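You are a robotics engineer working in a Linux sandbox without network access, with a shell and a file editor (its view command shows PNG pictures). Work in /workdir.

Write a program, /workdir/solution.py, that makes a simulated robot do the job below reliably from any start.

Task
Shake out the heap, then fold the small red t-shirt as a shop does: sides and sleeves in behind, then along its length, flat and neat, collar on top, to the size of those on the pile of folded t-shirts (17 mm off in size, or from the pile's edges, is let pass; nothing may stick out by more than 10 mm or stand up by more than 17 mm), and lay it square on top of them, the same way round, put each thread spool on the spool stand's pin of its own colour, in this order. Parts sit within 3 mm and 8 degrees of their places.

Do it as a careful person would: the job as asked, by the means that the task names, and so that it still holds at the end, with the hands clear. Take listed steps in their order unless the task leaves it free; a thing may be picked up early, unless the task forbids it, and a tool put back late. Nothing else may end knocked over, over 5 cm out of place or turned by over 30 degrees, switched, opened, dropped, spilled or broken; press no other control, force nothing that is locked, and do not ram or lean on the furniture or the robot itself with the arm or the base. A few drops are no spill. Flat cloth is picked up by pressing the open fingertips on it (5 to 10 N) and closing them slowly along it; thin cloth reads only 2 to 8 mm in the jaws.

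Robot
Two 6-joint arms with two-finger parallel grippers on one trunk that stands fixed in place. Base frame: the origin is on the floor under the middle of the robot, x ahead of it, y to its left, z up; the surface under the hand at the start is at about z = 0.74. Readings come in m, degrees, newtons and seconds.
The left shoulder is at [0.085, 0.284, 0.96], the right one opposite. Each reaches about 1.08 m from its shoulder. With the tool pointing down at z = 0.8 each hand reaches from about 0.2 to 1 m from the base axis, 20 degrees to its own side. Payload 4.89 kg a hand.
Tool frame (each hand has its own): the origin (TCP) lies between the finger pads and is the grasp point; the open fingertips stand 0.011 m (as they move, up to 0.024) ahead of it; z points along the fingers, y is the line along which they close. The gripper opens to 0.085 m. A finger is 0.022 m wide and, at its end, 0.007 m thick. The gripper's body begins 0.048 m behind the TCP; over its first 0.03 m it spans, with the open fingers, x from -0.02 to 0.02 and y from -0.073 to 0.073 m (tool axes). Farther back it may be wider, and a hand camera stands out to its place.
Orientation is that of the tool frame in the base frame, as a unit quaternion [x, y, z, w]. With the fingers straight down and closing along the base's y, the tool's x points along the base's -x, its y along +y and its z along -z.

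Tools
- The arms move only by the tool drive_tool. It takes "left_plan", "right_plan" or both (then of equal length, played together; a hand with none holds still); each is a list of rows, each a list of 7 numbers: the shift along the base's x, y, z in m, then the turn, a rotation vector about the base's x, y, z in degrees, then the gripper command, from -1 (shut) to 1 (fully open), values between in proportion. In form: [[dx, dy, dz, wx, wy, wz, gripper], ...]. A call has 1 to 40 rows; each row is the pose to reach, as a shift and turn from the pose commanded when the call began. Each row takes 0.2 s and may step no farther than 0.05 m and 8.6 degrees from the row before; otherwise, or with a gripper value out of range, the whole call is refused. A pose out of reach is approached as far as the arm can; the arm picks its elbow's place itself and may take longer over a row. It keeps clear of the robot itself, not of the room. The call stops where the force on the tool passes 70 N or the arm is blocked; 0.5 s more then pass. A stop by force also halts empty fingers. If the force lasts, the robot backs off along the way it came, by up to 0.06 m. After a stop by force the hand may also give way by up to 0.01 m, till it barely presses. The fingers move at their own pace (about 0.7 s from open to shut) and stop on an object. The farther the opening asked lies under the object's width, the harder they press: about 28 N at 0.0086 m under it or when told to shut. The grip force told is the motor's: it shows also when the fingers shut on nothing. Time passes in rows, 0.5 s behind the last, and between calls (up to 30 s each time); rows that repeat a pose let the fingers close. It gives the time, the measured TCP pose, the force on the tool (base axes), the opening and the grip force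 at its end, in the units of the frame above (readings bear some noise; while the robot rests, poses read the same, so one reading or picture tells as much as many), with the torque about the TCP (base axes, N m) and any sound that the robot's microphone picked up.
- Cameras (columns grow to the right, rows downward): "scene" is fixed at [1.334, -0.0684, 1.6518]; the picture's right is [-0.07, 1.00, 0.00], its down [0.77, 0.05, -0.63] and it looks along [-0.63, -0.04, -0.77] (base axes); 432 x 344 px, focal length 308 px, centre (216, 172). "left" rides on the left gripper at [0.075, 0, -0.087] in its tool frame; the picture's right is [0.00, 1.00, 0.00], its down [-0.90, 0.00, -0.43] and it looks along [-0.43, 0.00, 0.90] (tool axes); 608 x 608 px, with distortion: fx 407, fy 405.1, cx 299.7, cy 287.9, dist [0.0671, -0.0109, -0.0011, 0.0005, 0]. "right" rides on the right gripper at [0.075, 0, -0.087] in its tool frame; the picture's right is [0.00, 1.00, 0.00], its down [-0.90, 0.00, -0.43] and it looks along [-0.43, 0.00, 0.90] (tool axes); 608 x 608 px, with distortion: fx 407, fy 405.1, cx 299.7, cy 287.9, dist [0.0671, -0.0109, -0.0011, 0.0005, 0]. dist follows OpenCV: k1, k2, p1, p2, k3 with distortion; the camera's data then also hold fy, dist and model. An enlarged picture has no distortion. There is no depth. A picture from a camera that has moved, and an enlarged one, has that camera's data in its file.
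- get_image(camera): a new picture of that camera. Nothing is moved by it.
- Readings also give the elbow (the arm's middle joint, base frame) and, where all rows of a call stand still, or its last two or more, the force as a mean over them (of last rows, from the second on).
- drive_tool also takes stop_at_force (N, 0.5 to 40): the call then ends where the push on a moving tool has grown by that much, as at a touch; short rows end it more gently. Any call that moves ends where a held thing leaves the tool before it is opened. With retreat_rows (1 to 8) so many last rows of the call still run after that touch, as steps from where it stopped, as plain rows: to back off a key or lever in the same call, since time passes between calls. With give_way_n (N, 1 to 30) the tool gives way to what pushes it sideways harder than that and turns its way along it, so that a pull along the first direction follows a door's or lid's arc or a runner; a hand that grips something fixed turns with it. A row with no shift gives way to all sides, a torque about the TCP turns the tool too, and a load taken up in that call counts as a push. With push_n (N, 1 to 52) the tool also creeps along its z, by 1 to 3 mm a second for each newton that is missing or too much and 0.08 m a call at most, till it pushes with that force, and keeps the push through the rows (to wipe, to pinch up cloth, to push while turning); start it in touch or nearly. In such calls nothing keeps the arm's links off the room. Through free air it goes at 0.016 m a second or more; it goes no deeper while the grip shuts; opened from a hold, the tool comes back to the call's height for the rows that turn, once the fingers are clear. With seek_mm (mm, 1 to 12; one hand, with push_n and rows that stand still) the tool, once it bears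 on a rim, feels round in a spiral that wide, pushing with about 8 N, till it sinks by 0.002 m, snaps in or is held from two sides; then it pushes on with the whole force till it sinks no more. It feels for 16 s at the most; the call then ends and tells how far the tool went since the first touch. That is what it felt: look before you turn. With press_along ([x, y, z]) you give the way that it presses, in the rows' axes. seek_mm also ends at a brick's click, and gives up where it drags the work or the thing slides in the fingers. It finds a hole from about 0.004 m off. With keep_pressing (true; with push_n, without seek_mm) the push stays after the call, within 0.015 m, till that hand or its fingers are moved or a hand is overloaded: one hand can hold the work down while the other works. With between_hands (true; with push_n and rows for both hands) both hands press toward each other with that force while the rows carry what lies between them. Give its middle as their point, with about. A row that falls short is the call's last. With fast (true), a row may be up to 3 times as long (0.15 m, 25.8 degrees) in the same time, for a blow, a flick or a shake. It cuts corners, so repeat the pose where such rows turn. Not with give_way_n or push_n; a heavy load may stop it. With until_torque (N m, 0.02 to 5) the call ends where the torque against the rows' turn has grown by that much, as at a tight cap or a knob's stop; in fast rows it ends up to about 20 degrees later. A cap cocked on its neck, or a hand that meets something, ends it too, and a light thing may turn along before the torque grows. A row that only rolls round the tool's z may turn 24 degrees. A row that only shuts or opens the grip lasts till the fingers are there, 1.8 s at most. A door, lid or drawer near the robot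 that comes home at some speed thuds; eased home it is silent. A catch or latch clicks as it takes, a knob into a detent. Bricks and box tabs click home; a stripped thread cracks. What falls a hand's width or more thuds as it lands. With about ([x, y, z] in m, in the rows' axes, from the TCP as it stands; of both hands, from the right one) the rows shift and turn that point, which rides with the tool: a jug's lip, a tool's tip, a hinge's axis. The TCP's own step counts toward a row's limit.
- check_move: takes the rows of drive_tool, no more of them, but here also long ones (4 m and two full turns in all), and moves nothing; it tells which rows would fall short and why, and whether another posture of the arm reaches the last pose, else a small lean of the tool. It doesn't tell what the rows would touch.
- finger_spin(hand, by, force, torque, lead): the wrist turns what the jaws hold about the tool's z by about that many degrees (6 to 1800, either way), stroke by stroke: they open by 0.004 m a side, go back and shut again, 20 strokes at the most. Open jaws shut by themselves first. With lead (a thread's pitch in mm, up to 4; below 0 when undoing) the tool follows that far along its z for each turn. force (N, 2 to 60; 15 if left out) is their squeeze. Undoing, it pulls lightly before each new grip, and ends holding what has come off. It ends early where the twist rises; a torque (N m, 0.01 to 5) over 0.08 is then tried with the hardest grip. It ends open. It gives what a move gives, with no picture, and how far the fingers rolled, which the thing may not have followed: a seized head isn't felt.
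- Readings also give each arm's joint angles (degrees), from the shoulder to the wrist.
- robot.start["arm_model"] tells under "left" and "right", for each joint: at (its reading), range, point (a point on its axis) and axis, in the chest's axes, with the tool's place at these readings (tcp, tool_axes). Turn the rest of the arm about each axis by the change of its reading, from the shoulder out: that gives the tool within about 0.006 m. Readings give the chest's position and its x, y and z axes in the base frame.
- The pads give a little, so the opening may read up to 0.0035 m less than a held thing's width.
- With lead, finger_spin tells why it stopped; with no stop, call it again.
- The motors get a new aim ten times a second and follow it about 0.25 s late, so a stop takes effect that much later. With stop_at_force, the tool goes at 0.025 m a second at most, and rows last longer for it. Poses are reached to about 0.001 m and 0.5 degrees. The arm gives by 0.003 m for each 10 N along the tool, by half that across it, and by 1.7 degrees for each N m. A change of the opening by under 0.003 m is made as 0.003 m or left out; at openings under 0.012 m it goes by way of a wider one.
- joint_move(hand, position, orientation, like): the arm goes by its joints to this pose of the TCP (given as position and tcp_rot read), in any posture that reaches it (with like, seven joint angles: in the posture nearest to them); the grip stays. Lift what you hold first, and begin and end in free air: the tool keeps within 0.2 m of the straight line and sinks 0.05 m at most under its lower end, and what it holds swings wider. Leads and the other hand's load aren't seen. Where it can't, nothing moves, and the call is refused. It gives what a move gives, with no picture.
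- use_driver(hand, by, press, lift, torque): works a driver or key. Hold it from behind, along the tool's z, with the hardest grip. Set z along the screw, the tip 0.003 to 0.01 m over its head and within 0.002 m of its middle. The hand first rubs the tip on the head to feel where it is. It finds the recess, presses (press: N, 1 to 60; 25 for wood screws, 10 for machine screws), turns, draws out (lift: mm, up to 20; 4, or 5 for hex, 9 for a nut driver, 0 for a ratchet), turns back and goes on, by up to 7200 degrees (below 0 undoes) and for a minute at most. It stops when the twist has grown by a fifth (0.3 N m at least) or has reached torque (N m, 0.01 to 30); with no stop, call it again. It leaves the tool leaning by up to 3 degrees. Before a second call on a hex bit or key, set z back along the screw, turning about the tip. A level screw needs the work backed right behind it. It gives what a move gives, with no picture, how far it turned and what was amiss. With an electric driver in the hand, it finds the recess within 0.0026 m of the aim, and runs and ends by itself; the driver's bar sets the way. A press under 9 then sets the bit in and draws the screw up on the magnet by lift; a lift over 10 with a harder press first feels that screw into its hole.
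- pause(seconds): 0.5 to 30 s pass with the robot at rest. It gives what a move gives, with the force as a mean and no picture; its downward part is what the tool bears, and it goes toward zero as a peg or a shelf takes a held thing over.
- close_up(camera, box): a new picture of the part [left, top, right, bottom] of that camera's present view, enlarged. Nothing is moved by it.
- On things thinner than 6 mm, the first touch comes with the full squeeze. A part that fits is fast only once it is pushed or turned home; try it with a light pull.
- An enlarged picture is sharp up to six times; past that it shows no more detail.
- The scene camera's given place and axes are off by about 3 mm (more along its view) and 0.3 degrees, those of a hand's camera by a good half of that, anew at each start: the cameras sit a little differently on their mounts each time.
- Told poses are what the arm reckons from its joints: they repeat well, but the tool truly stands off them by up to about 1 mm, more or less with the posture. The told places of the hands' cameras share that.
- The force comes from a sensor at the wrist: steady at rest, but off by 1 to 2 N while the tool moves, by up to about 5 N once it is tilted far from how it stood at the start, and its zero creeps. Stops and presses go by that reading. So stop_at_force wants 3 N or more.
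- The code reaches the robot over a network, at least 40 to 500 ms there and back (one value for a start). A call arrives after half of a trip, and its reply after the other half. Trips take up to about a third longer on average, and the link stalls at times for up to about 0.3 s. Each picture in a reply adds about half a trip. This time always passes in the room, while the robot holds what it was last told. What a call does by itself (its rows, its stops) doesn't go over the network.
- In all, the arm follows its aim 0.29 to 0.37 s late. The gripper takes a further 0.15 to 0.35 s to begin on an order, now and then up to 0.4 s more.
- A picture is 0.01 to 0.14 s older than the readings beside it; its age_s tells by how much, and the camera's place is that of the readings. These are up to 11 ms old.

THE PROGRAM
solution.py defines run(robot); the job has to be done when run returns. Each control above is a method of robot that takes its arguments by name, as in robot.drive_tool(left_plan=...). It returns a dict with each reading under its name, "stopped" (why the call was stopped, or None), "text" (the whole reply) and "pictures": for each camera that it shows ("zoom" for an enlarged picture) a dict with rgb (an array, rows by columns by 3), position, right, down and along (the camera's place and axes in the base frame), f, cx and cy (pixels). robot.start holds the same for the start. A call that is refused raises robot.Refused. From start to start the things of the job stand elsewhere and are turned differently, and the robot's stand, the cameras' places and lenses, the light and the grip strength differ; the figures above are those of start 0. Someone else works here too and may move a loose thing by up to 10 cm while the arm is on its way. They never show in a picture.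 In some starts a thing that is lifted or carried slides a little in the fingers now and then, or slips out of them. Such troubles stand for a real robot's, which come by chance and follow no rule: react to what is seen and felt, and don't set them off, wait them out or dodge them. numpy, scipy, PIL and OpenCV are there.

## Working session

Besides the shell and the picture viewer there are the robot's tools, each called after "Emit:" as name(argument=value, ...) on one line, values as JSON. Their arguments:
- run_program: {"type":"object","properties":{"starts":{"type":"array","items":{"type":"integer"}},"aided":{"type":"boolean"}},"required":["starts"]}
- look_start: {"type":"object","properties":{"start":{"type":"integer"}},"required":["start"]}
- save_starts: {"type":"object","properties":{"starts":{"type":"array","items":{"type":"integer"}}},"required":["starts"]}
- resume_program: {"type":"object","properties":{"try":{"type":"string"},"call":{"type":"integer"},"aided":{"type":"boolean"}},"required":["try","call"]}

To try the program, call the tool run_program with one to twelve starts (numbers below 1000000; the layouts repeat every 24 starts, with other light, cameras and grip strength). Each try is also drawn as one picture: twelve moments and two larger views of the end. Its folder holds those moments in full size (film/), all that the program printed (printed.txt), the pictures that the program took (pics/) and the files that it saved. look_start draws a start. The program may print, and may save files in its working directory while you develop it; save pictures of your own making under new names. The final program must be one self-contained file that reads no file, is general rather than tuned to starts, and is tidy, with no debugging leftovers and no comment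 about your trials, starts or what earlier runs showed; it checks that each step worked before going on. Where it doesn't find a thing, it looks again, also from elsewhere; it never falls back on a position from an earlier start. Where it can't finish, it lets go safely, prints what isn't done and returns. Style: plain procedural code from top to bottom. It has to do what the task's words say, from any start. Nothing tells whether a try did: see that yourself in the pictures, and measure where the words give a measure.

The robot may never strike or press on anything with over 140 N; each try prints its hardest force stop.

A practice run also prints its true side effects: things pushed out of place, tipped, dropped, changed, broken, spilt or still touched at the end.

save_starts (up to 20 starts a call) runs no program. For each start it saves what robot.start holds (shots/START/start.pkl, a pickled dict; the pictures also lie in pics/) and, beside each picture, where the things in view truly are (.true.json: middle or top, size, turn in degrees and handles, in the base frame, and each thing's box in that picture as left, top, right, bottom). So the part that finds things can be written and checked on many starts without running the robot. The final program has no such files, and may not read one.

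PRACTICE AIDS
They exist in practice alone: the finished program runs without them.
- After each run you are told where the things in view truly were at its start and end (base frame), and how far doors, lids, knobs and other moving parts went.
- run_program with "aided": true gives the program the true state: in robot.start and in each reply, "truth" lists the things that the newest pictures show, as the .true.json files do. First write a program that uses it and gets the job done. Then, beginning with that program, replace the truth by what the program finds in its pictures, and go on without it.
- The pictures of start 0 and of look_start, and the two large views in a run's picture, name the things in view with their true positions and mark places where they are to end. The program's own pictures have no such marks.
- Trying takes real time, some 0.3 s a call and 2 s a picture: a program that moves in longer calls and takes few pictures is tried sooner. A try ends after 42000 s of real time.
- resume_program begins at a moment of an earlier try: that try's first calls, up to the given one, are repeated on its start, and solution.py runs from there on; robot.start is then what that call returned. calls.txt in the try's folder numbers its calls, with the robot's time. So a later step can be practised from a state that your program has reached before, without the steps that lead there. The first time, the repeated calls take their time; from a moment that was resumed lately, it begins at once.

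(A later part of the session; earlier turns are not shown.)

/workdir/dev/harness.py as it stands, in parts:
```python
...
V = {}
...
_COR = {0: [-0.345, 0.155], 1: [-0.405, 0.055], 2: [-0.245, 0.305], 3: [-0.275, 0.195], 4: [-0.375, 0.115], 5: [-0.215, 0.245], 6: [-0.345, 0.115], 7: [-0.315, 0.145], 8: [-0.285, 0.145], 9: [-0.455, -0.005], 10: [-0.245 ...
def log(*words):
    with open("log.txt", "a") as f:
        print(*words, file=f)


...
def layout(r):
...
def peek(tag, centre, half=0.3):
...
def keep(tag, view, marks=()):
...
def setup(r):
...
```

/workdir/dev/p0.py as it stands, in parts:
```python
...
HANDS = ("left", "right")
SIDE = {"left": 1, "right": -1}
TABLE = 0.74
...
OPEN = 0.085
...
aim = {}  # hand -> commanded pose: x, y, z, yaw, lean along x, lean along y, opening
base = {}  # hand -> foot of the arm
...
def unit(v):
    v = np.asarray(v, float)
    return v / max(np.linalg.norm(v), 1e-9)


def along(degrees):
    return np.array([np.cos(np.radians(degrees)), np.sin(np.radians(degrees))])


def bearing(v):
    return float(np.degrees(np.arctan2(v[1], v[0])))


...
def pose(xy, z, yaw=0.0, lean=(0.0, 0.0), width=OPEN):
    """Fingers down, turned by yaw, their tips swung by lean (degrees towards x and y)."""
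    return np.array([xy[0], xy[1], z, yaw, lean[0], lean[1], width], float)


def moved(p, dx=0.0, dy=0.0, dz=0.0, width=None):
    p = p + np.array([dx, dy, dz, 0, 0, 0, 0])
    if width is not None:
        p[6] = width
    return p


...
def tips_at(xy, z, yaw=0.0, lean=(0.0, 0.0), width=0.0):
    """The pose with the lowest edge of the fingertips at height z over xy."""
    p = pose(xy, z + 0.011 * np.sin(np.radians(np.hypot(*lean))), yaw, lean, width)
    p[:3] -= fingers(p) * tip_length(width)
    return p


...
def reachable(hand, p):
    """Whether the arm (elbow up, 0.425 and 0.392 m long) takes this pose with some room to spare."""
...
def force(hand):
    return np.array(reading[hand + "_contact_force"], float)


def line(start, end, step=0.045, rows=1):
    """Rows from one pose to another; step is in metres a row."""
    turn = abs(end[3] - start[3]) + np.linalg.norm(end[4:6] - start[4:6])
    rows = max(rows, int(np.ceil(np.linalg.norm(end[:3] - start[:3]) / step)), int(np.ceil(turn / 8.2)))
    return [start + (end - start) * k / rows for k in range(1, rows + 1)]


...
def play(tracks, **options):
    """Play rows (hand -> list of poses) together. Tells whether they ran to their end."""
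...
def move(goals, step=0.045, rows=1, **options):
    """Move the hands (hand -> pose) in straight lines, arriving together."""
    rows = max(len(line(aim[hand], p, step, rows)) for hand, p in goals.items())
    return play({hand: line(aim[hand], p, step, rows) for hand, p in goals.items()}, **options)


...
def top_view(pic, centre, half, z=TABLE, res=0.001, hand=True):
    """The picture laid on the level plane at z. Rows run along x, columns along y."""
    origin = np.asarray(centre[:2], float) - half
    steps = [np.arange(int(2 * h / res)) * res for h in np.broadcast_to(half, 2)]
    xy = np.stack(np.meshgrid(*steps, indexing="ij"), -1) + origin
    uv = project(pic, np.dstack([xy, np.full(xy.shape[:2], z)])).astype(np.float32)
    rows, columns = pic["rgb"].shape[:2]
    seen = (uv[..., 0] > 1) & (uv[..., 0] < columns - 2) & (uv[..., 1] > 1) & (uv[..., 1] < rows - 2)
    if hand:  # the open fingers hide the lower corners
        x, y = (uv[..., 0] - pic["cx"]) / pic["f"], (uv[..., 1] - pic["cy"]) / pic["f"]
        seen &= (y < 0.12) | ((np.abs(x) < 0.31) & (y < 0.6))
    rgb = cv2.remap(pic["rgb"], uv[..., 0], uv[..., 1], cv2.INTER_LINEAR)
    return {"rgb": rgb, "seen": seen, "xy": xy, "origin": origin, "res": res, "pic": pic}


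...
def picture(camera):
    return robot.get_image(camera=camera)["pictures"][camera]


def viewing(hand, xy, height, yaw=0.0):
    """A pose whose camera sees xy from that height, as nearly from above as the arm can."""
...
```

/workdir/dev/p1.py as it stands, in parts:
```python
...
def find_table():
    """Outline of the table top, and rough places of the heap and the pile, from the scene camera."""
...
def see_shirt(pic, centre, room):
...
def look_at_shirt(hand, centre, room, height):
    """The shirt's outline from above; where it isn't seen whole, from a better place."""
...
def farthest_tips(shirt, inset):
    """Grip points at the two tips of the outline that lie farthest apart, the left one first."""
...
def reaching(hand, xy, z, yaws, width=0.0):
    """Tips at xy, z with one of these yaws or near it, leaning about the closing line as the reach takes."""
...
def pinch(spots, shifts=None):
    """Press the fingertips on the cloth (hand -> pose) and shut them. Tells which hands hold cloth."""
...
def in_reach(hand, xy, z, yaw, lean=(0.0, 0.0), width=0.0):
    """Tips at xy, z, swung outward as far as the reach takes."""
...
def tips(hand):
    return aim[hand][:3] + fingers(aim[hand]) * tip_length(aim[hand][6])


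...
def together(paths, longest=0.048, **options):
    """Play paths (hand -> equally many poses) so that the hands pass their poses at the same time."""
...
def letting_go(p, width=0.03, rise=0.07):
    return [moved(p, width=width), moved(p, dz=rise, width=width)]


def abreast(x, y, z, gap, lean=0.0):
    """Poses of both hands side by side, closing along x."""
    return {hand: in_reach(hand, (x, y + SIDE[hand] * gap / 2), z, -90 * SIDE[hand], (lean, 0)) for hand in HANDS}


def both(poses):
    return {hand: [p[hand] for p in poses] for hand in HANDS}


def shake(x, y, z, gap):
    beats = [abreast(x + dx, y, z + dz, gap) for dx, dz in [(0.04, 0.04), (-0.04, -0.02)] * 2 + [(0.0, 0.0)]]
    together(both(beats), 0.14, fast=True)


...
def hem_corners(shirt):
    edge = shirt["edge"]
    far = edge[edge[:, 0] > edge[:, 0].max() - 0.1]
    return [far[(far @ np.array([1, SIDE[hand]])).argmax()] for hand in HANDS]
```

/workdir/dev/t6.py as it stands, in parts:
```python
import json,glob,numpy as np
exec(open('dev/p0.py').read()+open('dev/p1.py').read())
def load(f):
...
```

```bash
cd /workdir; python3 - <<'E'
s=open('dev/p0.py').read()
s=s.replace("seen &= (y < 0.12) | ((np.abs(x) < 0.31) & (y < 0.6))","seen &= (y < 0.14) | ((np.abs(x) < 0.325 + 0.42 * np.maximum(y - 0.27, 0)) & (y < 0.68))")
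open('dev/p0.py','w').write(s)
E
cat > dev/p2.py <<'E'


def wiping(hand, way, reach=0.03):
    """Poses that open the fingers and draw them off along way, over the edge that they held."""
    p, tip = aim[hand], tips(hand)
    off = in_reach(hand, tip[:2] + reach * np.asarray(way), tip[2] - 0.002, p[3], p[4:6] * 0.8, 0.016)
    return [moved(p, width=0.016), off, in_reach(hand, tip[:2] + reach * np.asarray(way), tip[2] + 0.06, p[3], p[4:6] * 0.6, 0.016)]


def straight(points):
    """Middle and direction of the line that most of the points lie on."""
    vx, vy, x, y = cv2.fitLine(points.astype(np.float32), cv2.DIST_L1, 0, 1e-4, 1e-4).ravel()
    return np.array([x, y], float), np.array([vx, vy], float) * np.sign(vx)


def measure(shirt):
    """Axes (u towards the hem, v to the left), and the corners of a shirt that lies collar nearest."""
    edge, u = shirt["edge"], np.array([1.0, 0.0])
    for _ in range(3):
        a, b = edge @ u, edge @ [-u[1], u[0]]
        body = (a > a.max() - 0.45 * np.ptp(a)) & (a < a.max() - 0.12 * np.ptp(a))
        sides = {hand: straight(edge[body & (SIDE[hand] * (b - b[body].mean()) > 0)]) for hand in HANDS}
        u = unit(sides["left"][1] + sides["right"][1])
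    v = np.array([-u[1], u[0]])
    middle = (sides["left"][0] + sides["right"][0]) / 2
    collar = middle + u * ((edge - middle) @ u).min()
    upper = edge[(edge - collar) @ u < 0.5 * np.ptp(edge @ u)]
    return {"u": u, "v": v, "collar": collar, "sides": sides, "length": np.ptp(edge @ u),
            "width": (sides["left"][0] - sides["right"][0]) @ v,
            "hem": {hand: edge[(edge @ (u + SIDE[hand] * v)).argmax()] for hand in HANDS},
            "cuff": {hand: upper[(upper @ (SIDE[hand] * v - 0.2 * u)).argmax()] for hand in HANDS}}


def top_edge(shirt, shape, offset):
    """The point of the shoulders' edge at this offset from the middle line."""
    edge = shirt["edge"] - shape["collar"]
    edge = edge[np.abs(edge @ shape["v"] - offset) < 0.004]
    return shape["collar"] + edge[(edge @ shape["u"]).argmin()]


def turning(hand, spot, start, end, height, t, lean):
    """The pose at share t of a fold that carries the cloth from start over to end."""
    half = np.linalg.norm(end - start) / 2
    slack = 1 - V.get("slack", 0.13) * np.sin(np.pi * t) ** 0.5 * (1 + 0.4 * np.sin(2 * np.pi * t) ** 2)
    xy = (start + end) / 2 + (start - end) / 2 * np.cos(np.pi * t) * slack
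    z = TABLE + 0.003 + half * np.sin(np.pi * t) * slack + height * t
    return in_reach(hand, xy, z, spot[3], spot[4:6] * (1 - t) + lean)
E
cat > dev/e6.py <<'E'


def run(r):
    setup(r)
    L = layout(r)
    k = [0, 1, 2, 3, 4, 5, 7, 8, 9, 10, 13, 20].index(L)
    V.update(close=2, delta=[0, 30, 50][k % 3], over=k // 3 % 2 == 0, half=0.15 if k < 6 else 0.17, slide=k % 2 == 0, two=L in (2, 5), pat=k % 4 < 2)
    log("layout", L, V)
    b = [x for x in r.start["truth"] if "board" in x["name"]][0]["centre"]
    near = b[0] - 0.225
    lo, hi = _COR[L]
    yc = (lo + hi) / 2
    cx = max(near + 0.025, 0.35)
    room = find_table()
    away = pose((0.45, max(yc + 0.42, 0.25)), 1.05)
    move({"left": away})

    def see(tag, x=None, h=0.54, y=None):
        c = (cx + 0.19 if x is None else x, yc if y is None else y)
        move({"left": away, "right": viewing("right", c, h)})
        s = see_shirt(picture("right"), c, room)
        keep(tag, s)
        return s

    shirt = look_at_shirt("right", room["heap"], room, 0.40)
    a, bb = farthest_tips(shirt, 0.014)
    yaw = bearing(a - base["right"][:2])
    p = reaching("right", a, TABLE + 0.002, [yaw], 0.035)
    move({"right": moved(p, dz=0.14)})
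    log("held", pinch({"right": p}))
    goal = np.array([min(near + 0.40, 0.85), yc + 0.10])
    mid = np.array([a[0] - 0.02, a[1] + 0.18])
    path = [moved(aim["right"], dz=0.015), in_reach("right", mid, TABLE + 0.02, yaw), in_reach("right", goal, TABLE + 0.01, yaw)]
    together({"right": path + [path[-1]] + letting_go(path[-1], rise=0.12)})
    shirt = look_at_shirt("right", goal + [0.04, -0.11], room, 0.40)
    a, bb = farthest_tips(shirt, 0.014)
    keep("1dragged", shirt, [a, bb])
    spots = {"left": reaching("left", a, TABLE + 0.002, [bearing(bb - a)], 0.035), "right": reaching("right", bb, TABLE + 0.002, [bearing(a - bb)], 0.035)}
    move({h: moved(p, dz=0.14) for h, p in spots.items()})
    log("held", pinch(spots))
    x = min(cx + 0.3, 0.8)
    together({h: [moved(aim[h], dz=0.04), p] for h, p in abreast(x, yc, TABLE + 0.35, 0.36).items()})
    move(abreast(x, yc, TABLE + 0.35, 0.47), step=0.01, stop_at_force=3.5)
    gap = tips("left")[1] - tips("right")[1] - 0.012
    narrow = min(gap, hi - lo - 0.06)
    shake(x, yc, TABLE + 0.35, gap)
    pts = [(cx + 0.35, 0.31, gap), (cx + 0.31, 0.285, gap)] + [(cx + 0.26 - 0.23 * t, 0.01 + 0.25 * (1 - t), gap if t < 0.6 else narrow) for t in np.linspace(0, 1, 6)]
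    paths = both([abreast(x, yc, TABLE + h, g) for x, h, g in pts])
    together({h: p + [p[-1]] + letting_go(p[-1]) for h, p in paths.items()})
    shirt = see("3laid", h=0.48)

    a, bb = hem_corners(shirt)
    v = unit(a - bb)
    u = np.array([v[1], -v[0]])
    pa, pb = a - 0.022 * v - 0.010 * u, bb + 0.022 * v - 0.010 * u
    spots = {"left": reaching("left", pa, TABLE + 0.001, [bearing(-v)], 0.03), "right": reaching("right", pb, TABLE + 0.001, [bearing(v)], 0.03)}
    move({h: moved(p, dz=0.1) for h, p in spots.items()})
    log("held", pinch(spots))
    gap = np.linalg.norm(pa - pb) + 0.003
    x0 = max(cx - 0.12, 0.24)
    h0 = 0.27 if near > 0.37 else 0.385
    x0 = near - 0.06 if near > 0.37 else x0
    together(both([abreast(cx + 0.2, yc, TABLE + 0.2, gap), abreast(cx + 0.05, yc, TABLE + 0.43, gap), abreast(x0, yc, TABLE + 0.43, gap), abreast(x0, yc, TABLE + h0, gap)]))
    end = cx + 0.395
    ts = np.linspace(0, 1, 7)[1:]
    together(both([abreast(x0 + (end - x0) * min(1, 1.1 * t - 0.1 * t ** 4), yc, TABLE + 0.012 + (h0 - 0.012) * (1 - t) * (1 + 0.35 * t), gap, -30 * t) for t in ts]), 0.14, fast=True)
    together({h: wiping(h, (1, 0)) for h in HANDS})
    shirt = see("4flat")

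    shape = measure(shirt)
    u, v = shape["u"], shape["v"]
    pts = {h: top_edge(shirt, shape, SIDE[h] * V["half"]) + 0.009 * u for h in HANDS}
    spots = {h: reaching(h, pts[h], TABLE + 0.001, [bearing(u) - 90 * SIDE[h] + 15 * SIDE[h] * 0], 0.03) for h in HANDS}
    move({h: moved(p, dz=0.1) for h, p in spots.items()})
    log("held", pinch(spots))
    way = [(0.04, 0.06, 0.3), (0.12, 0.15, 1), (0.21, 0.20, 1)] + [(0.30, 0.17, 1), (0.30, 0.17, 1), (0.23, 0.195, 1)] * V["over"] + [(0.19, 0.17, 1), (0.15, 0.135, 0.8), (0.11, 0.095, 0.4), (0.07, 0.06, 0), (0.03, 0.03, 0), (-0.008, 0.012, 0)]
    paths = {h: [in_reach(h, pts[h] + d * u + SIDE[h] * 0.003 * v, TABLE + z, spots[h][3] - SIDE[h] * V["delta"] * w, 36 * np.clip(1.2 - d / 0.1, 0, 1) * u * (j > 3)) for j, (d, z, w) in enumerate(way)] for h in HANDS}
    n = 6 if V["over"] else 3
    together({h: p[:n] for h, p in paths.items()})
    peek("5hang", (cx + 0.2, yc, 0.83), 0.27)
    together({h: p[n:] for h, p in paths.items()})
    together({h: wiping(h, -u) for h in HANDS})
    shirt = see("6flat")

    W = 0.172

    def side_fold(shirt, own, other):
        s = SIDE[own]
        shape = measure(shirt)
        u, v, o = shape["u"], shape["v"], shape["collar"]
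        log("shape", {k: shape[k] for k in ("length", "width")}, "u", bearing(u), "cuff", {h: np.round([(c - o) @ u, (c - o) @ v], 3) for h, c in shape["cuff"].items()})
        if s > 0:
            crease = o + W / 2 * v
        else:
            e = shirt["edge"]
            a, b = (e - o) @ u, (e - o) @ v
            crease, u = straight(e[(a > 0.05) & (a < a.max() - 0.04) & (b > b.max() - 0.06)])
            v = np.array([-u[1], u[0]])
            crease = crease - (W + 0.004) * v
        starts = {other: shape["cuff"][own] + 0.005 * u - s * 0.014 * v, own: shape["hem"][own] - 0.018 * u - s * 0.008 * v}
        keep("7spots%d" % s, shirt, list(starts.values()))
        ends = {h: p - 2 * ((p - crease) @ v) * v for h, p in starts.items()}
        spots = {h: reaching(h, p, TABLE + 0.001, [bearing(u)], 0.028) for h, p in starts.items()}
        height = {other: 0.013 if s > 0 else 0.02, own: 0.013}
        at = lambda h, t, lean: turning(h, spots[h], starts[h], ends[h], height[h], t, s * lean * v)
        move({other: moved(spots[other], dz=0.08), own: pose(starts[own] + s * 0.16 * v - 0.08 * u, 1.0)})
        log("held", pinch({other: spots[other]}))
        together({other: [at(other, 0.05, 5), in_reach(other, starts[other] - s * 0.05 * v, TABLE + 0.05, spots[other][3], s * 32 * v)]})
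        move({own: moved(spots[own], dz=0.06)})
        log("held", pinch({own: spots[own]}))
        ts = np.linspace(0, 1, 10)[1:]
        first = aim[other].copy()
        paths = {own: [at(own, t, 38 * t) for t in ts], other: [at(other, max(t, 0.2), 32 + 6 * t) for t in ts]}
        paths["left" if s < 0 else "right"][0] = (first + paths[other][1]) / 2
        if not together(paths):
            log("SHORT")
        peek("7fold%d" % s, (cx + 0.19, yc, 0.75), 0.27)
        together({h: wiping(h, -s * v) for h in HANDS})
        together({h: [in_reach(h, tips(h)[:2] + (h == own) * s * 0.2 * v, 0.92, aim[h][3])] for h in HANDS})
        return shape

    shape = side_fold(shirt, "left", "right")
    shirt = see("8one")
    u, v, o = shape["u"], shape["v"], shape["collar"]
    shift = 0.06
    while o[1] + 0.09 + shift < hi - 0.012 and not reachable("left", tips_at(shape["cuff"]["right"] + [0, shift], TABLE, 0, (0, 0), 0.03)):
        shift += 0.01
    log("shift", shift)
    e = shirt["edge"]
    def left_edge(a):
        q = e[np.abs((e - o) @ u - a) < 0.004]
        return q[(q @ v).argmax()]
    if V["slide"]:
        pts = {"left": left_edge(0.33) - 0.03 * v, "right": left_edge(0.09) - 0.03 * v}
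        spots = {h: in_reach(h, p, TABLE + 0.022, 0, (0, 0), 0.0) for h, p in pts.items()}
        move({h: moved(p, dz=0.06) for h, p in spots.items()})
        move(spots)
        play({h: [spots[h]] * 4 for h in HANDS}, push_n=4)
        play({h: line(aim[h], moved(aim[h], dy=shift), 0.015) for h in HANDS}, push_n=4)
        move({h: moved(aim[h], dz=0.08) for h in HANDS})
    else:
        pts = {"left": left_edge(0.34) - 0.008 * v, "right": left_edge(0.08) - 0.008 * v}
        spots = {h: reaching(h, p, TABLE + 0.002, [bearing(u)], 0.03) for h, p in pts.items()}
        move({h: moved(p, dz=0.08) for h, p in spots.items()})
        log("held", pinch(spots))
        together({h: [moved(aim[h], dz=0.01), in_reach(h, pts[h] + [0, shift], TABLE + 0.012, spots[h][3], (0, -12))] for h in HANDS})
        together({h: wiping(h, (0, 1), 0.02) for h in HANDS})
    shirt = see("9shifted", y=yc + shift - 0.06)
    side_fold(shirt, "right", "left")
    yc += shift
    strip = see("Astrip", h=0.5)

    shape = measure(strip)
    u, v, o = shape["u"], shape["v"], shape["collar"]
    log("strip", shape["length"], shape["width"])
    fold = 0.221
    starts = {h: shape["hem"][h] - SIDE[h] * 0.022 * v - 0.009 * u for h in HANDS}
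    ends = {h: p - (2 * ((p - o) @ u - fold) + 0.004) * u for h, p in starts.items()}
    spots = {}
    for h in HANDS:
        spots[h] = reaching(h, starts[h], TABLE + 0.0015, [bearing(u) - 90 * SIDE[h]], 0.03)
        if np.hypot(*spots[h][4:6]) < 12:
            spots[h] = tips_at(starts[h], TABLE + 0.0005, spots[h][3], -SIDE[h] * 12 * v, 0.03)
    move({h: moved(p, dz=0.08) for h, p in spots.items()})
    log("held", pinch(spots))
    together({h: [turning(h, spots[h], starts[h], ends[h], 0.026, t, t * (35 * u - SIDE[h] * 14 * v)) for t in np.linspace(0, 1, 12)[1:]] for h in HANDS})
    peek("Bfold", (cx + 0.15, yc, 0.75), 0.22)
    together({h: wiping(h, -u) for h in HANDS})
    packet = see("Cpacket", cx + 0.11, 0.42)

    def pat(centre, u, top, n=10):
        v = np.array([-u[1], u[0]])
        for a in (-0.085, -0.03, 0.03, 0.085):
            p = in_reach("right", centre + a * u, top + 0.065, bearing(u), (0, 0), OPEN)
            move({"right": p})
            move({"right": moved(p, dz=-0.025)})
            move({"right": moved(p, dz=-0.062)}, stop_at_force=n)
            log("pat z", round(tips("right")[2] - top, 4), force("right"))
            move({"right": p})

    if V["pat"]:
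        pat(packet["points"].mean(0), u, TABLE)
        packet = see("Dpatted", cx + 0.11, 0.42)
    pts = np.c_[(packet["points"] - o) @ u, (packet["points"] - o) @ v]
    top, bottom = np.percentile(pts[:, 0], [0.7, 99.5])
    sides = np.percentile(pts[pts[:, 0] > bottom - 0.08][:, 1], [99, 1])
    log("packet", bottom - top, sides[0] - sides[1])
    px, py, pa = _PILE[str(L)]
    up, vp = along(pa), along(pa + 90)
    hands = HANDS if V["two"] else ("right",)
    offs = {h: SIDE[h] * 0.065 * V["two"] for h in hands}
    vee = {h: -SIDE[h] * 16.0 * V["two"] for h in hands}
    yaw = {h: -90 * SIDE[h] if V["two"] else -90 for h in hands}
    spots = {h: in_reach(h, o + (bottom - 0.016) * u + (sides.mean() + offs[h]) * v, TABLE + 0.006, bearing(u) + yaw[h], -22 * u + vee[h] * v, 0.055) for h in hands}
    for h in hands:
        spots[h][2] += 0.0275 * np.sin(np.radians(abs(spots[h][4:6] @ u))) - 0.003 - 0.011 * np.sin(np.radians(np.hypot(*spots[h][4:6]))) * (not V["two"])
    move({h: moved(p, dz=0.08) for h, p in spots.items()})
    log("held", pinch(spots))
    together({h: [in_reach(h, tips(h)[:2] - 0.05 * u, TABLE + 0.12, aim[h][3], -15 * u + vee[h] * v), in_reach(h, tips(h)[:2] - 0.12 * u, TABLE + 0.31, aim[h][3], vee[h] * v)] for h in hands})
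    peek("Ehang", (*tips("right")[:2], 0.92), 0.2)
    end = np.array([px, py]) - 0.096 * up
    way = [(0.27, 0.27), (0.27, 0.215), (0.22, 0.195), (0.17, 0.16), (0.125, 0.12), (0.08, 0.075), (0.04, 0.04), (0.015, 0.022), (0, 0.016)]
    paths = {h: [in_reach(h, end + s * up + offs[h] * vp, 0.782 + z, pa + yaw[h], 35 * min(1, j / 6) * up + vee[h] * vp) for j, (s, z) in enumerate(way)] for h in hands}
    together({h: p[:1] + p[:1] * 2 for h, p in paths.items()})
    together({h: p[1:] for h, p in paths.items()})
    peek("Flaid", (px, py, 0.79), 0.2)
    together({h: [moved(aim[h], width=0.03), moved(aim[h], *(-0.035 * up), 0.006, 0.03), moved(aim[h], *(-0.05 * up), 0.08, 0.03)] for h in hands})
    move({"left": away, "right": viewing("right", (px, py), 0.4)})
    keep("Gtop", top_view(picture("right"), (px, py), 0.2, 0.805))
    peek("Hend", (px, py, 0.79), 0.2)
    pat(np.array([px, py]), up, 0.782)
    move({"right": viewing("right", (px, py), 0.4)})
    keep("Itop", top_view(picture("right"), (px, py), 0.2, 0.805))
    peek("Jend", (px, py, 0.79), 0.2)
E
cat > dev/mk.sh <<'E'
cd /workdir; (cat dev/p0.py dev/p1.py dev/p2.py dev/harness.py; echo "_PILE = $(cat dev/piles.json)"; cat dev/$1.py) > solution.py
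E
sed -i 's/H=np.array(\[\[0.015,0\].*\]\]); P=/H=np.array([[0.015,0],[0,0.05],[0.045,0.15],[0.105,0.245],[0.185,0.2],[0.18,0.162],[0.41,0.162]]); P=/' dev/fake.py
sh dev/mk.sh e6; python3 dev/fake.py 0 1 13 3 4 10 5 8 9 2 7 20 2>&1 | tail -30 | cut -c1-200
```

```text
Traceback (most recent call last):
  File "/workdir/solution.py", line 699, in run
    side_fold(shirt, "right", "left")
    ~~~~~~~~~^^^^^^^^^^^^^^^^^^^^^^^^
  File "/workdir/solution.py", line 653, in side_fold
    spots = {h: reaching(h, p, TABLE + 0.001, [bearing(u)], 0.028) for h, p in starts.items()}
                ~~~~~~~~^^^^^^^^^^^^^^^^^^^^^^^^^^^^^^^^^^^^^^^^^^
  File "/workdir/solution.py", line 327, in reaching
    raise Stuck("the cloth lies out of the %s hand's reach" % hand)
Stuck: the cloth lies out of the left hand's reach
0 ok 196.9 
1 ok 195.1 
13 ok 177.0 
3 ok 178.4 
4 ok 193.1 
10 ok 193.3 
5 ok 194.3 
8 ok 179.4 
9 ok 195.9 
2 ok 177.2 
7 ok 174.6 
20 
```

```bash
cd /workdir; ls; ls dev; ls runs | tail -20; wc -l solution.py dev/*.py
```

```text
dev
pics
runs
shots
solution.py
start0
view
base.py
cam.py
e1.py
e2.py
e3.py
e4.py
e5.py
e6.py
fake.py
grid.py
harness.py
mk.sh
mont.py
p0.py
p1.py
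p2.py
piles.json
sheet.py
t1.py
t2.py
t3.py
t4.py
t5.py
t6.py
006_start20
006_start3
006_start4
006_start5
006_start7
006_start8
006_start9
007_start0
007_start1
007_start10
007_start13
007_start2
007_start20
007_start3
007_start4
007_start5
007_start7
007_start8
007_start9
008_start0
   764 solution.py
   147 dev/base.py
    26 dev/cam.py
    26 dev/e1.py
    57 dev/e2.py
   123 dev/e3.py
   225 dev/e4.py
    33 dev/e5.py
   214 dev/e6.py
    56 dev/fake.py
    20 dev/grid.py
    94 dev/harness.py
    14 dev/mont.py
   250 dev/p0.py
   158 dev/p1.py
    47 dev/p2.py
    10 dev/sheet.py
    14 dev/t1.py
    18 dev/t2.py
    13 dev/t3.py
    23 dev/t4.py
    18 dev/t5.py
    17 dev/t6.py
  2367 total
```

```bash
cd /workdir; cat dev/p0.py dev/p1.py
```

```text
"""Shake out, fold and stack the red t-shirt, then put the thread spools on their pins."""
import cv2
import numpy as np
from scipy.spatial.transform import Rotation

HANDS = ("left", "right")
SIDE = {"left": 1, "right": -1}
TABLE = 0.74
LAYER = 0.004  # thickness of one layer of cloth
OPEN = 0.085
CAMERA = np.array([0.075, 0.0, -0.087])  # place of a hand's camera in the tool frame

robot = None
aim = {}  # hand -> commanded pose: x, y, z, yaw, lean along x, lean along y, opening
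base = {}  # hand -> foot of the arm
reading = {}  # the newest reply


class Stuck(Exception):
    """A step could not be done."""


# ---------------------------------------------------------------- poses and reach

def unit(v):
    v = np.asarray(v, float)
    return v / max(np.linalg.norm(v), 1e-9)


def along(degrees):
    return np.array([np.cos(np.radians(degrees)), np.sin(np.radians(degrees))])


def bearing(v):
    return float(np.degrees(np.arctan2(v[1], v[0])))


def wrap(degrees, period=360):
    return (degrees + period / 2) % period - period / 2


def pose(xy, z, yaw=0.0, lean=(0.0, 0.0), width=OPEN):
    """Fingers down, turned by yaw, their tips swung by lean (degrees towards x and y)."""
    return np.array([xy[0], xy[1], z, yaw, lean[0], lean[1], width], float)


def moved(p, dx=0.0, dy=0.0, dz=0.0, width=None):
    p = p + np.array([dx, dy, dz, 0, 0, 0, 0])
    if width is not None:
        p[6] = width
    return p


def rotation(p):
    lean = Rotation.from_rotvec([p[5], -p[4], 0], degrees=True)
    return lean * Rotation.from_euler("z", p[3], degrees=True) * Rotation.from_quat([0, 1, 0, 0])


def fingers(p):
    return rotation(p).apply([0, 0, 1])


def tip_length(width):
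    """How far the fingertips stand ahead of the TCP at this opening."""
    return 0.024 - 0.05715 + np.sqrt(0.05715 ** 2 - (width / 2 - 0.0055) ** 2)


def tips_at(xy, z, yaw=0.0, lean=(0.0, 0.0), width=0.0):
    """The pose with the lowest edge of the fingertips at height z over xy."""
    p = pose(xy, z + 0.011 * np.sin(np.radians(np.hypot(*lean))), yaw, lean, width)
    p[:3] -= fingers(p) * tip_length(width)
    return p


def measured(hand):
    """The pose that the hand reports, with its yaw counted on from the commanded one."""
    turn = Rotation.from_quat(reading[hand + "_tcp_rot"])
    z = turn.apply([0, 0, 1])
    lean = unit(z[:2]) * np.degrees(np.arccos(np.clip(-z[2], -1, 1)))
    place = reading[hand + "_position"]
    p = pose(place, place[2], 0, lean, reading[hand + "_width"])
    upright = Rotation.from_rotvec([-lean[1], lean[0], 0], degrees=True) * turn
    before = aim[hand][3] if hand in aim else 0.0
    p[3] = before + wrap(bearing(-upright.apply([1, 0, 0])) - before)
    return p


def reachable(hand, p):
    """Whether the arm (elbow up, 0.425 and 0.392 m long) takes this pose with some room to spare."""
    z = fingers(p)
    wrist = p[:3] - 0.242 * z - base[hand]
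    radius = np.hypot(*wrist[:2])
    if radius < 0.22:
        return False
    heading = bearing(wrist) + SIDE[hand] * np.degrees(np.arcsin(0.134 / radius))
    across = np.append(along(heading + 90), 0)
    forearm_end = wrist - 0.1 * unit(np.cross(z, across)) + SIDE[hand] * 0.134 * across
    return 0.2 < np.linalg.norm(forearm_end) < 0.8 and abs(p[3] - heading) < 168


# ---------------------------------------------------------------- moving

def note(reply):
    reading.clear()
    reading.update(reply)
    return reply


def force(hand):
    return np.array(reading[hand + "_contact_force"], float)


def line(start, end, step=0.045, rows=1):
    """Rows from one pose to another; step is in metres a row."""
    turn = abs(end[3] - start[3]) + np.linalg.norm(end[4:6] - start[4:6])
    rows = max(rows, int(np.ceil(np.linalg.norm(end[:3] - start[:3]) / step)), int(np.ceil(turn / 8.2)))
    return [start + (end - start) * k / rows for k in range(1, rows + 1)]


def route(hand, poses, step=0.045):
    rows = []
    for p in poses:
        rows += line(rows[-1] if rows else aim[hand], p, step)
    return rows


def play(tracks, **options):
    """Play rows (hand -> list of poses) together. Tells whether they ran to their end."""
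    count = max(len(rows) for rows in tracks.values())
    for first in range(0, count, 40):
        plans = {}
        for hand, rows in tracks.items():
            rows = (list(rows) + [rows[-1]] * count)[first:min(first + 40, count)]
            back = rotation(aim[hand]).inv()
            plans[hand + "_plan"] = [
                [float(v) for v in (*(p[:3] - aim[hand][:3]), *(rotation(p) * back).as_rotvec(degrees=True),
                                    np.clip(2 * p[6] / OPEN - 1, -1, 1))] for p in rows]
            aim[hand] = rows[-1].copy()
        note(robot.drive_tool(**plans, **options))
        whole = not reading["stopped"]
        for hand in tracks:
            now = measured(hand)
            now[:3] -= 0.00045 * force(hand) * (np.linalg.norm(force(hand)) > 3)
            off = np.linalg.norm(now[:3] - aim[hand][:3])
            askew = np.degrees((rotation(now) * rotation(aim[hand]).inv()).magnitude())
            if off > 0.012 or askew > 4:
                whole = False
            if not whole or "push_n" in options or (off > 0.002 and np.linalg.norm(force(hand)) < 3):
                aim[hand][:3] = now[:3]
            if askew > 1 and not whole:
                aim[hand][3:6] = now[3:6]
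        if not whole:
            return False
    return True


def move(goals, step=0.045, rows=1, **options):
    """Move the hands (hand -> pose) in straight lines, arriving together."""
    rows = max(len(line(aim[hand], p, step, rows)) for hand, p in goals.items())
    return play({hand: line(aim[hand], p, step, rows) for hand, p in goals.items()}, **options)


# ---------------------------------------------------------------- seeing

def project(pic, points):
    """Pixels at which a picture shows these points."""
    d = np.asarray(points, float) - pic["position"]
    depth = np.maximum(d @ pic["along"], 1e-3)
    x, y = np.clip(d @ pic["right"] / depth, -1.5, 1.5), np.clip(d @ pic["down"] / depth, -1.5, 1.5)
    if pic.get("dist") is not None:
        k1, k2, p1, p2, k3 = pic["dist"]
        r2 = x * x + y * y
        k = 1 + r2 * (k1 + r2 * (k2 + r2 * k3))
        x, y = x * k + 2 * p1 * x * y + p2 * (r2 + 2 * x * x), y * k + p1 * (r2 + 2 * y * y) + 2 * p2 * x * y
    return np.stack([pic["cx"] + pic["f"] * x, pic["cy"] + pic.get("fy", pic["f"]) * y], -1)


def top_view(pic, centre, half, z=TABLE, res=0.001, hand=True):
    """The picture laid on the level plane at z. Rows run along x, columns along y."""
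    origin = np.asarray(centre[:2], float) - half
    steps = [np.arange(int(2 * h / res)) * res for h in np.broadcast_to(half, 2)]
    xy = np.stack(np.meshgrid(*steps, indexing="ij"), -1) + origin
    uv = project(pic, np.dstack([xy, np.full(xy.shape[:2], z)])).astype(np.float32)
    rows, columns = pic["rgb"].shape[:2]
    seen = (uv[..., 0] > 1) & (uv[..., 0] < columns - 2) & (uv[..., 1] > 1) & (uv[..., 1] < rows - 2)
    if hand:  # the open fingers hide the lower corners
        x, y = (uv[..., 0] - pic["cx"]) / pic["f"], (uv[..., 1] - pic["cy"]) / pic["f"]
        seen &= (y < 0.14) | ((np.abs(x) < 0.325 + 0.42 * np.maximum(y - 0.27, 0)) & (y < 0.68))
    rgb = cv2.remap(pic["rgb"], uv[..., 0], uv[..., 1], cv2.INTER_LINEAR)
    return {"rgb": rgb, "seen": seen, "xy": xy, "origin": origin, "res": res, "pic": pic}


def tints(rgb):
    """Redness, yellowness and brightness, the first two free of shading."""
    c = cv2.GaussianBlur(rgb.astype(np.float32), (0, 0), 0.8) + 6
    return np.log(c[..., 0] / c[..., 1]), np.log(c[..., 1] / c[..., 2]), c.max(-1)


def table_mask(view):
    red, yellow, bright = tints(view["rgb"])
    return (red > -0.3) & (red < 0.16) & (yellow > 0.02) & (yellow < 0.4) & (bright > 55) & view["seen"]


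def red_mask(view):
    red, yellow, bright = tints(view["rgb"])
    return (red > 0.28) & (yellow < 0.2 + 0.3 * red) & (bright > 45) & view["seen"]


def yellow_mask(view):
    red, yellow, bright = tints(view["rgb"])
    return (yellow > 0.48) & (red > 0.02) & (red < 0.1 + 0.4 * yellow) & (bright > 60) & view["seen"]


def disc(radius):
    return cv2.getStructuringElement(cv2.MORPH_ELLIPSE, (2 * int(radius) + 1,) * 2)


def largest(mask, view, neck=0.004):
    """The largest patch of a mask with its holes filled; bridges thinner than twice neck are cut."""
    mask = cv2.morphologyEx(mask.astype(np.uint8), cv2.MORPH_OPEN, disc(neck / view["res"]))
    contours = cv2.findContours(mask, cv2.RETR_EXTERNAL, cv2.CHAIN_APPROX_NONE)[0]
    patch = np.zeros_like(mask)
    if contours:
        cv2.drawContours(patch, [max(contours, key=cv2.contourArea)], 0, 1, -1)
    return patch > 0


def outline(mask, view):
    contour = max(cv2.findContours(mask.astype(np.uint8), cv2.RETR_EXTERNAL, cv2.CHAIN_APPROX_NONE)[0], key=len)
    return contour[:, 0, ::-1] * view["res"] + view["origin"]


def area(mask, view):
    return mask.sum() * view["res"] ** 2


def picture(camera):
    return robot.get_image(camera=camera)["pictures"][camera]


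def viewing(hand, xy, height, yaw=0.0):
    """A pose whose camera sees xy from that height, as nearly from above as the arm can."""
    outward = unit(np.asarray(xy[:2]) - base[hand][:2])
    for slant in sorted(range(-40, 60, 2), key=abs):
        p = pose(xy, TABLE + height, yaw, slant * outward - 12.5 * along(yaw))
        p[:2] -= outward * height * np.tan(np.radians(slant))
        p[:3] -= rotation(p).apply(CAMERA)
        if reachable(hand, p):
            return p
    raise Stuck("a place on the table is out of the cameras' reach")


# ---------------------------------------------------------------- the table and what is on it

def find_table():
    """Outline of the table top, and rough places of the heap and the pile, from the scene camera."""
    view = top_view(picture("scene"), (0.75, 0.0), np.array([0.65, 1.1]), TABLE, 0.004, hand=False)
    top = largest(table_mask(view), view, 0.012)
    if area(top, view) < 0.2:
        return None
    rows, columns = (np.flatnonzero(top.sum(axis) > share * top.sum(axis).max()) for axis, share in ((1, 0.3), (0, 0.25)))
    low, high = view["xy"][rows[0], columns[0]], view["xy"][rows[-1], columns[-1]]
    inside = np.all((view["xy"] > low) & (view["xy"] < high), -1)
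    heap = largest(red_mask(view) & inside, view, 0.016)
    pile = largest(yellow_mask(view) & inside, view, 0.03)
    if area(heap, view) < 0.004 or area(pile, view) < 0.015:
        return None
    eye = view["pic"]["position"]
    lowered = lambda xy, height: xy + (eye[:2] - xy) * height / (eye[2] - TABLE)
    return {"low": low, "high": high, "heap": lowered(view["xy"][heap].mean(0), 0.04),
            "pile": lowered(view["xy"][pile].mean(0), 0.04)}


def on_table(view, room):
    return (view["xy"][..., 0] > room["low"][0] - 0.005) & (view["xy"][..., 0] < room["low"][0] + 0.69) & \
           (view["xy"][..., 1] > room["low"][1] - 0.005)


def see_shirt(pic, centre, room):
    view = top_view(pic, centre, 0.36, TABLE + 0.003)
    mask = largest(red_mask(view) & on_table(view, room), view, 0.002)
    if area(mask, view) < 0.008:
        return None
    view["mask"] = mask
    view["edge"] = outline(mask, view)
    view["points"] = view["xy"][mask]
    view["whole"] = not (cv2.dilate(mask.astype(np.uint8), disc(4)).astype(bool) & ~view["seen"]).any()
    return view


def look_at_shirt(hand, centre, room, height):
    """The shirt's outline from above; where it isn't seen whole, from a better place."""
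    for _ in range(4):
        move({hand: viewing(hand, centre, height)})
        shirt = see_shirt(picture(hand), centre, room)
        if shirt and shirt["whole"]:
            return shirt
        if shirt:
            centre = (shirt["edge"].min(0) + shirt["edge"].max(0)) / 2
        height = min(height + 0.05, 0.56)
    if shirt:
        return shirt
    raise Stuck("the shirt is not to be seen")


def farthest_tips(shirt, inset):
    """Grip points at the two tips of the outline that lie farthest apart, the left one first."""
    hull = cv2.convexHull(shirt["edge"].astype(np.float32))[:, 0].astype(float)
    gaps = np.linalg.norm(hull[:, None] - hull[None], axis=-1)
    spots = []
    for tip in hull[list(np.unravel_index(gaps.argmax(), gaps.shape))]:
        near = shirt["points"][np.linalg.norm(shirt["points"] - tip, axis=1) < 0.04]
        spots.append(tip + inset * unit(near.mean(0) - tip))
    return sorted(spots, key=lambda spot: -spot[1])


# ---------------------------------------------------------------- handling cloth

def reaching(hand, xy, z, yaws, width=0.0):
    """Tips at xy, z with one of these yaws or near it, leaning about the closing line as the reach takes."""
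    for turn in sorted(range(-90, 91, 10), key=abs):
        for lean in sorted(range(-32, 51, 2), key=abs):
            for yaw in yaws:
                p = tips_at(xy, z, yaw + turn, -lean * along(yaw + turn), width)
                if reachable(hand, p) and reachable(hand, moved(p, dz=0.05)):
                    return p
    raise Stuck("the cloth lies out of the %s hand's reach" % hand)


def pinch(spots, shifts=None):
    """Press the fingertips on the cloth (hand -> pose) and shut them. Tells which hands hold cloth."""
    tracks = {}
    for hand, p in spots.items():
        tracks[hand] = route(hand, [moved(p, dz=0.05), moved(p, dz=0.012)]) + [moved(p, dz=0.004), p]
    play(tracks)
    tracks = {}
    for hand, p in spots.items():
        shut = moved(p, *(shifts or {}).get(hand, (0, 0)), width=0.0)
        shut[:3] -= fingers(p) * (tip_length(0.0) - tip_length(p[6]) + 0.001)
        tracks[hand] = line(aim[hand], shut, rows=V.get("close", 2))
    play(tracks)
    return [hand for hand in spots if reading[hand + "_width"] > 0.0015]


def in_reach(hand, xy, z, yaw, lean=(0.0, 0.0), width=0.0):
    """Tips at xy, z, swung outward as far as the reach takes."""
    outward = unit(np.asarray(xy) - base[hand][:2])
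    for extra in sorted(range(-50, 90), key=abs):
        p = tips_at(xy, z, yaw, np.asarray(lean) + extra * outward, width)
        if reachable(hand, p):
            return p
    return tips_at(xy, z, yaw, lean, width)


def tips(hand):
    return aim[hand][:3] + fingers(aim[hand]) * tip_length(aim[hand][6])


def stepped(hand, poses, start=None, longest=0.048):
    """The poses as rows, with rows put in between where a step is too long."""
    rows = []
    for p in poses:
        rows += line(rows[-1] if rows else aim[hand] if start is None else start, p, longest)
    return rows


def together(paths, longest=0.048, **options):
    """Play paths (hand -> equally many poses) so that the hands pass their poses at the same time."""
    tracks = {hand: [] for hand in paths}
    for poses in zip(*paths.values()):
        starts = [tracks[hand][-1] if tracks[hand] else aim[hand] for hand in paths]
        rows = max(len(line(a, b, longest)) for a, b in zip(starts, poses))
        for hand, a, b in zip(paths, starts, poses):
            tracks[hand] += line(a, b, longest, rows)
    return play(tracks, **options)


def letting_go(p, width=0.03, rise=0.07):
    return [moved(p, width=width), moved(p, dz=rise, width=width)]


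def abreast(x, y, z, gap, lean=0.0):
    """Poses of both hands side by side, closing along x."""
    return {hand: in_reach(hand, (x, y + SIDE[hand] * gap / 2), z, -90 * SIDE[hand], (lean, 0)) for hand in HANDS}


def both(poses):
    return {hand: [p[hand] for p in poses] for hand in HANDS}


def shake(x, y, z, gap):
    beats = [abreast(x + dx, y, z + dz, gap) for dx, dz in [(0.04, 0.04), (-0.04, -0.02)] * 2 + [(0.0, 0.0)]]
    together(both(beats), 0.14, fast=True)


def lay_out(start, end, y, length, gap):
    """Lower what hangs from both hands, drawing it along the table from x = start to end, and let go."""
    path = []
    for k in np.linspace(0, 1, 9):
        path.append(abreast(start + (end - start) * k, y, TABLE + 0.008 + length * (1 - k) * (1 + 0.3 * k), gap))
    paths = both(path)
    together({hand: p + [p[-1]] + letting_go(p[-1]) for hand, p in paths.items()})


def hem_corners(shirt):
    edge = shirt["edge"]
    far = edge[edge[:, 0] > edge[:, 0].max() - 0.1]
    return [far[(far @ np.array([1, SIDE[hand]])).argmax()] for hand in HANDS]
```

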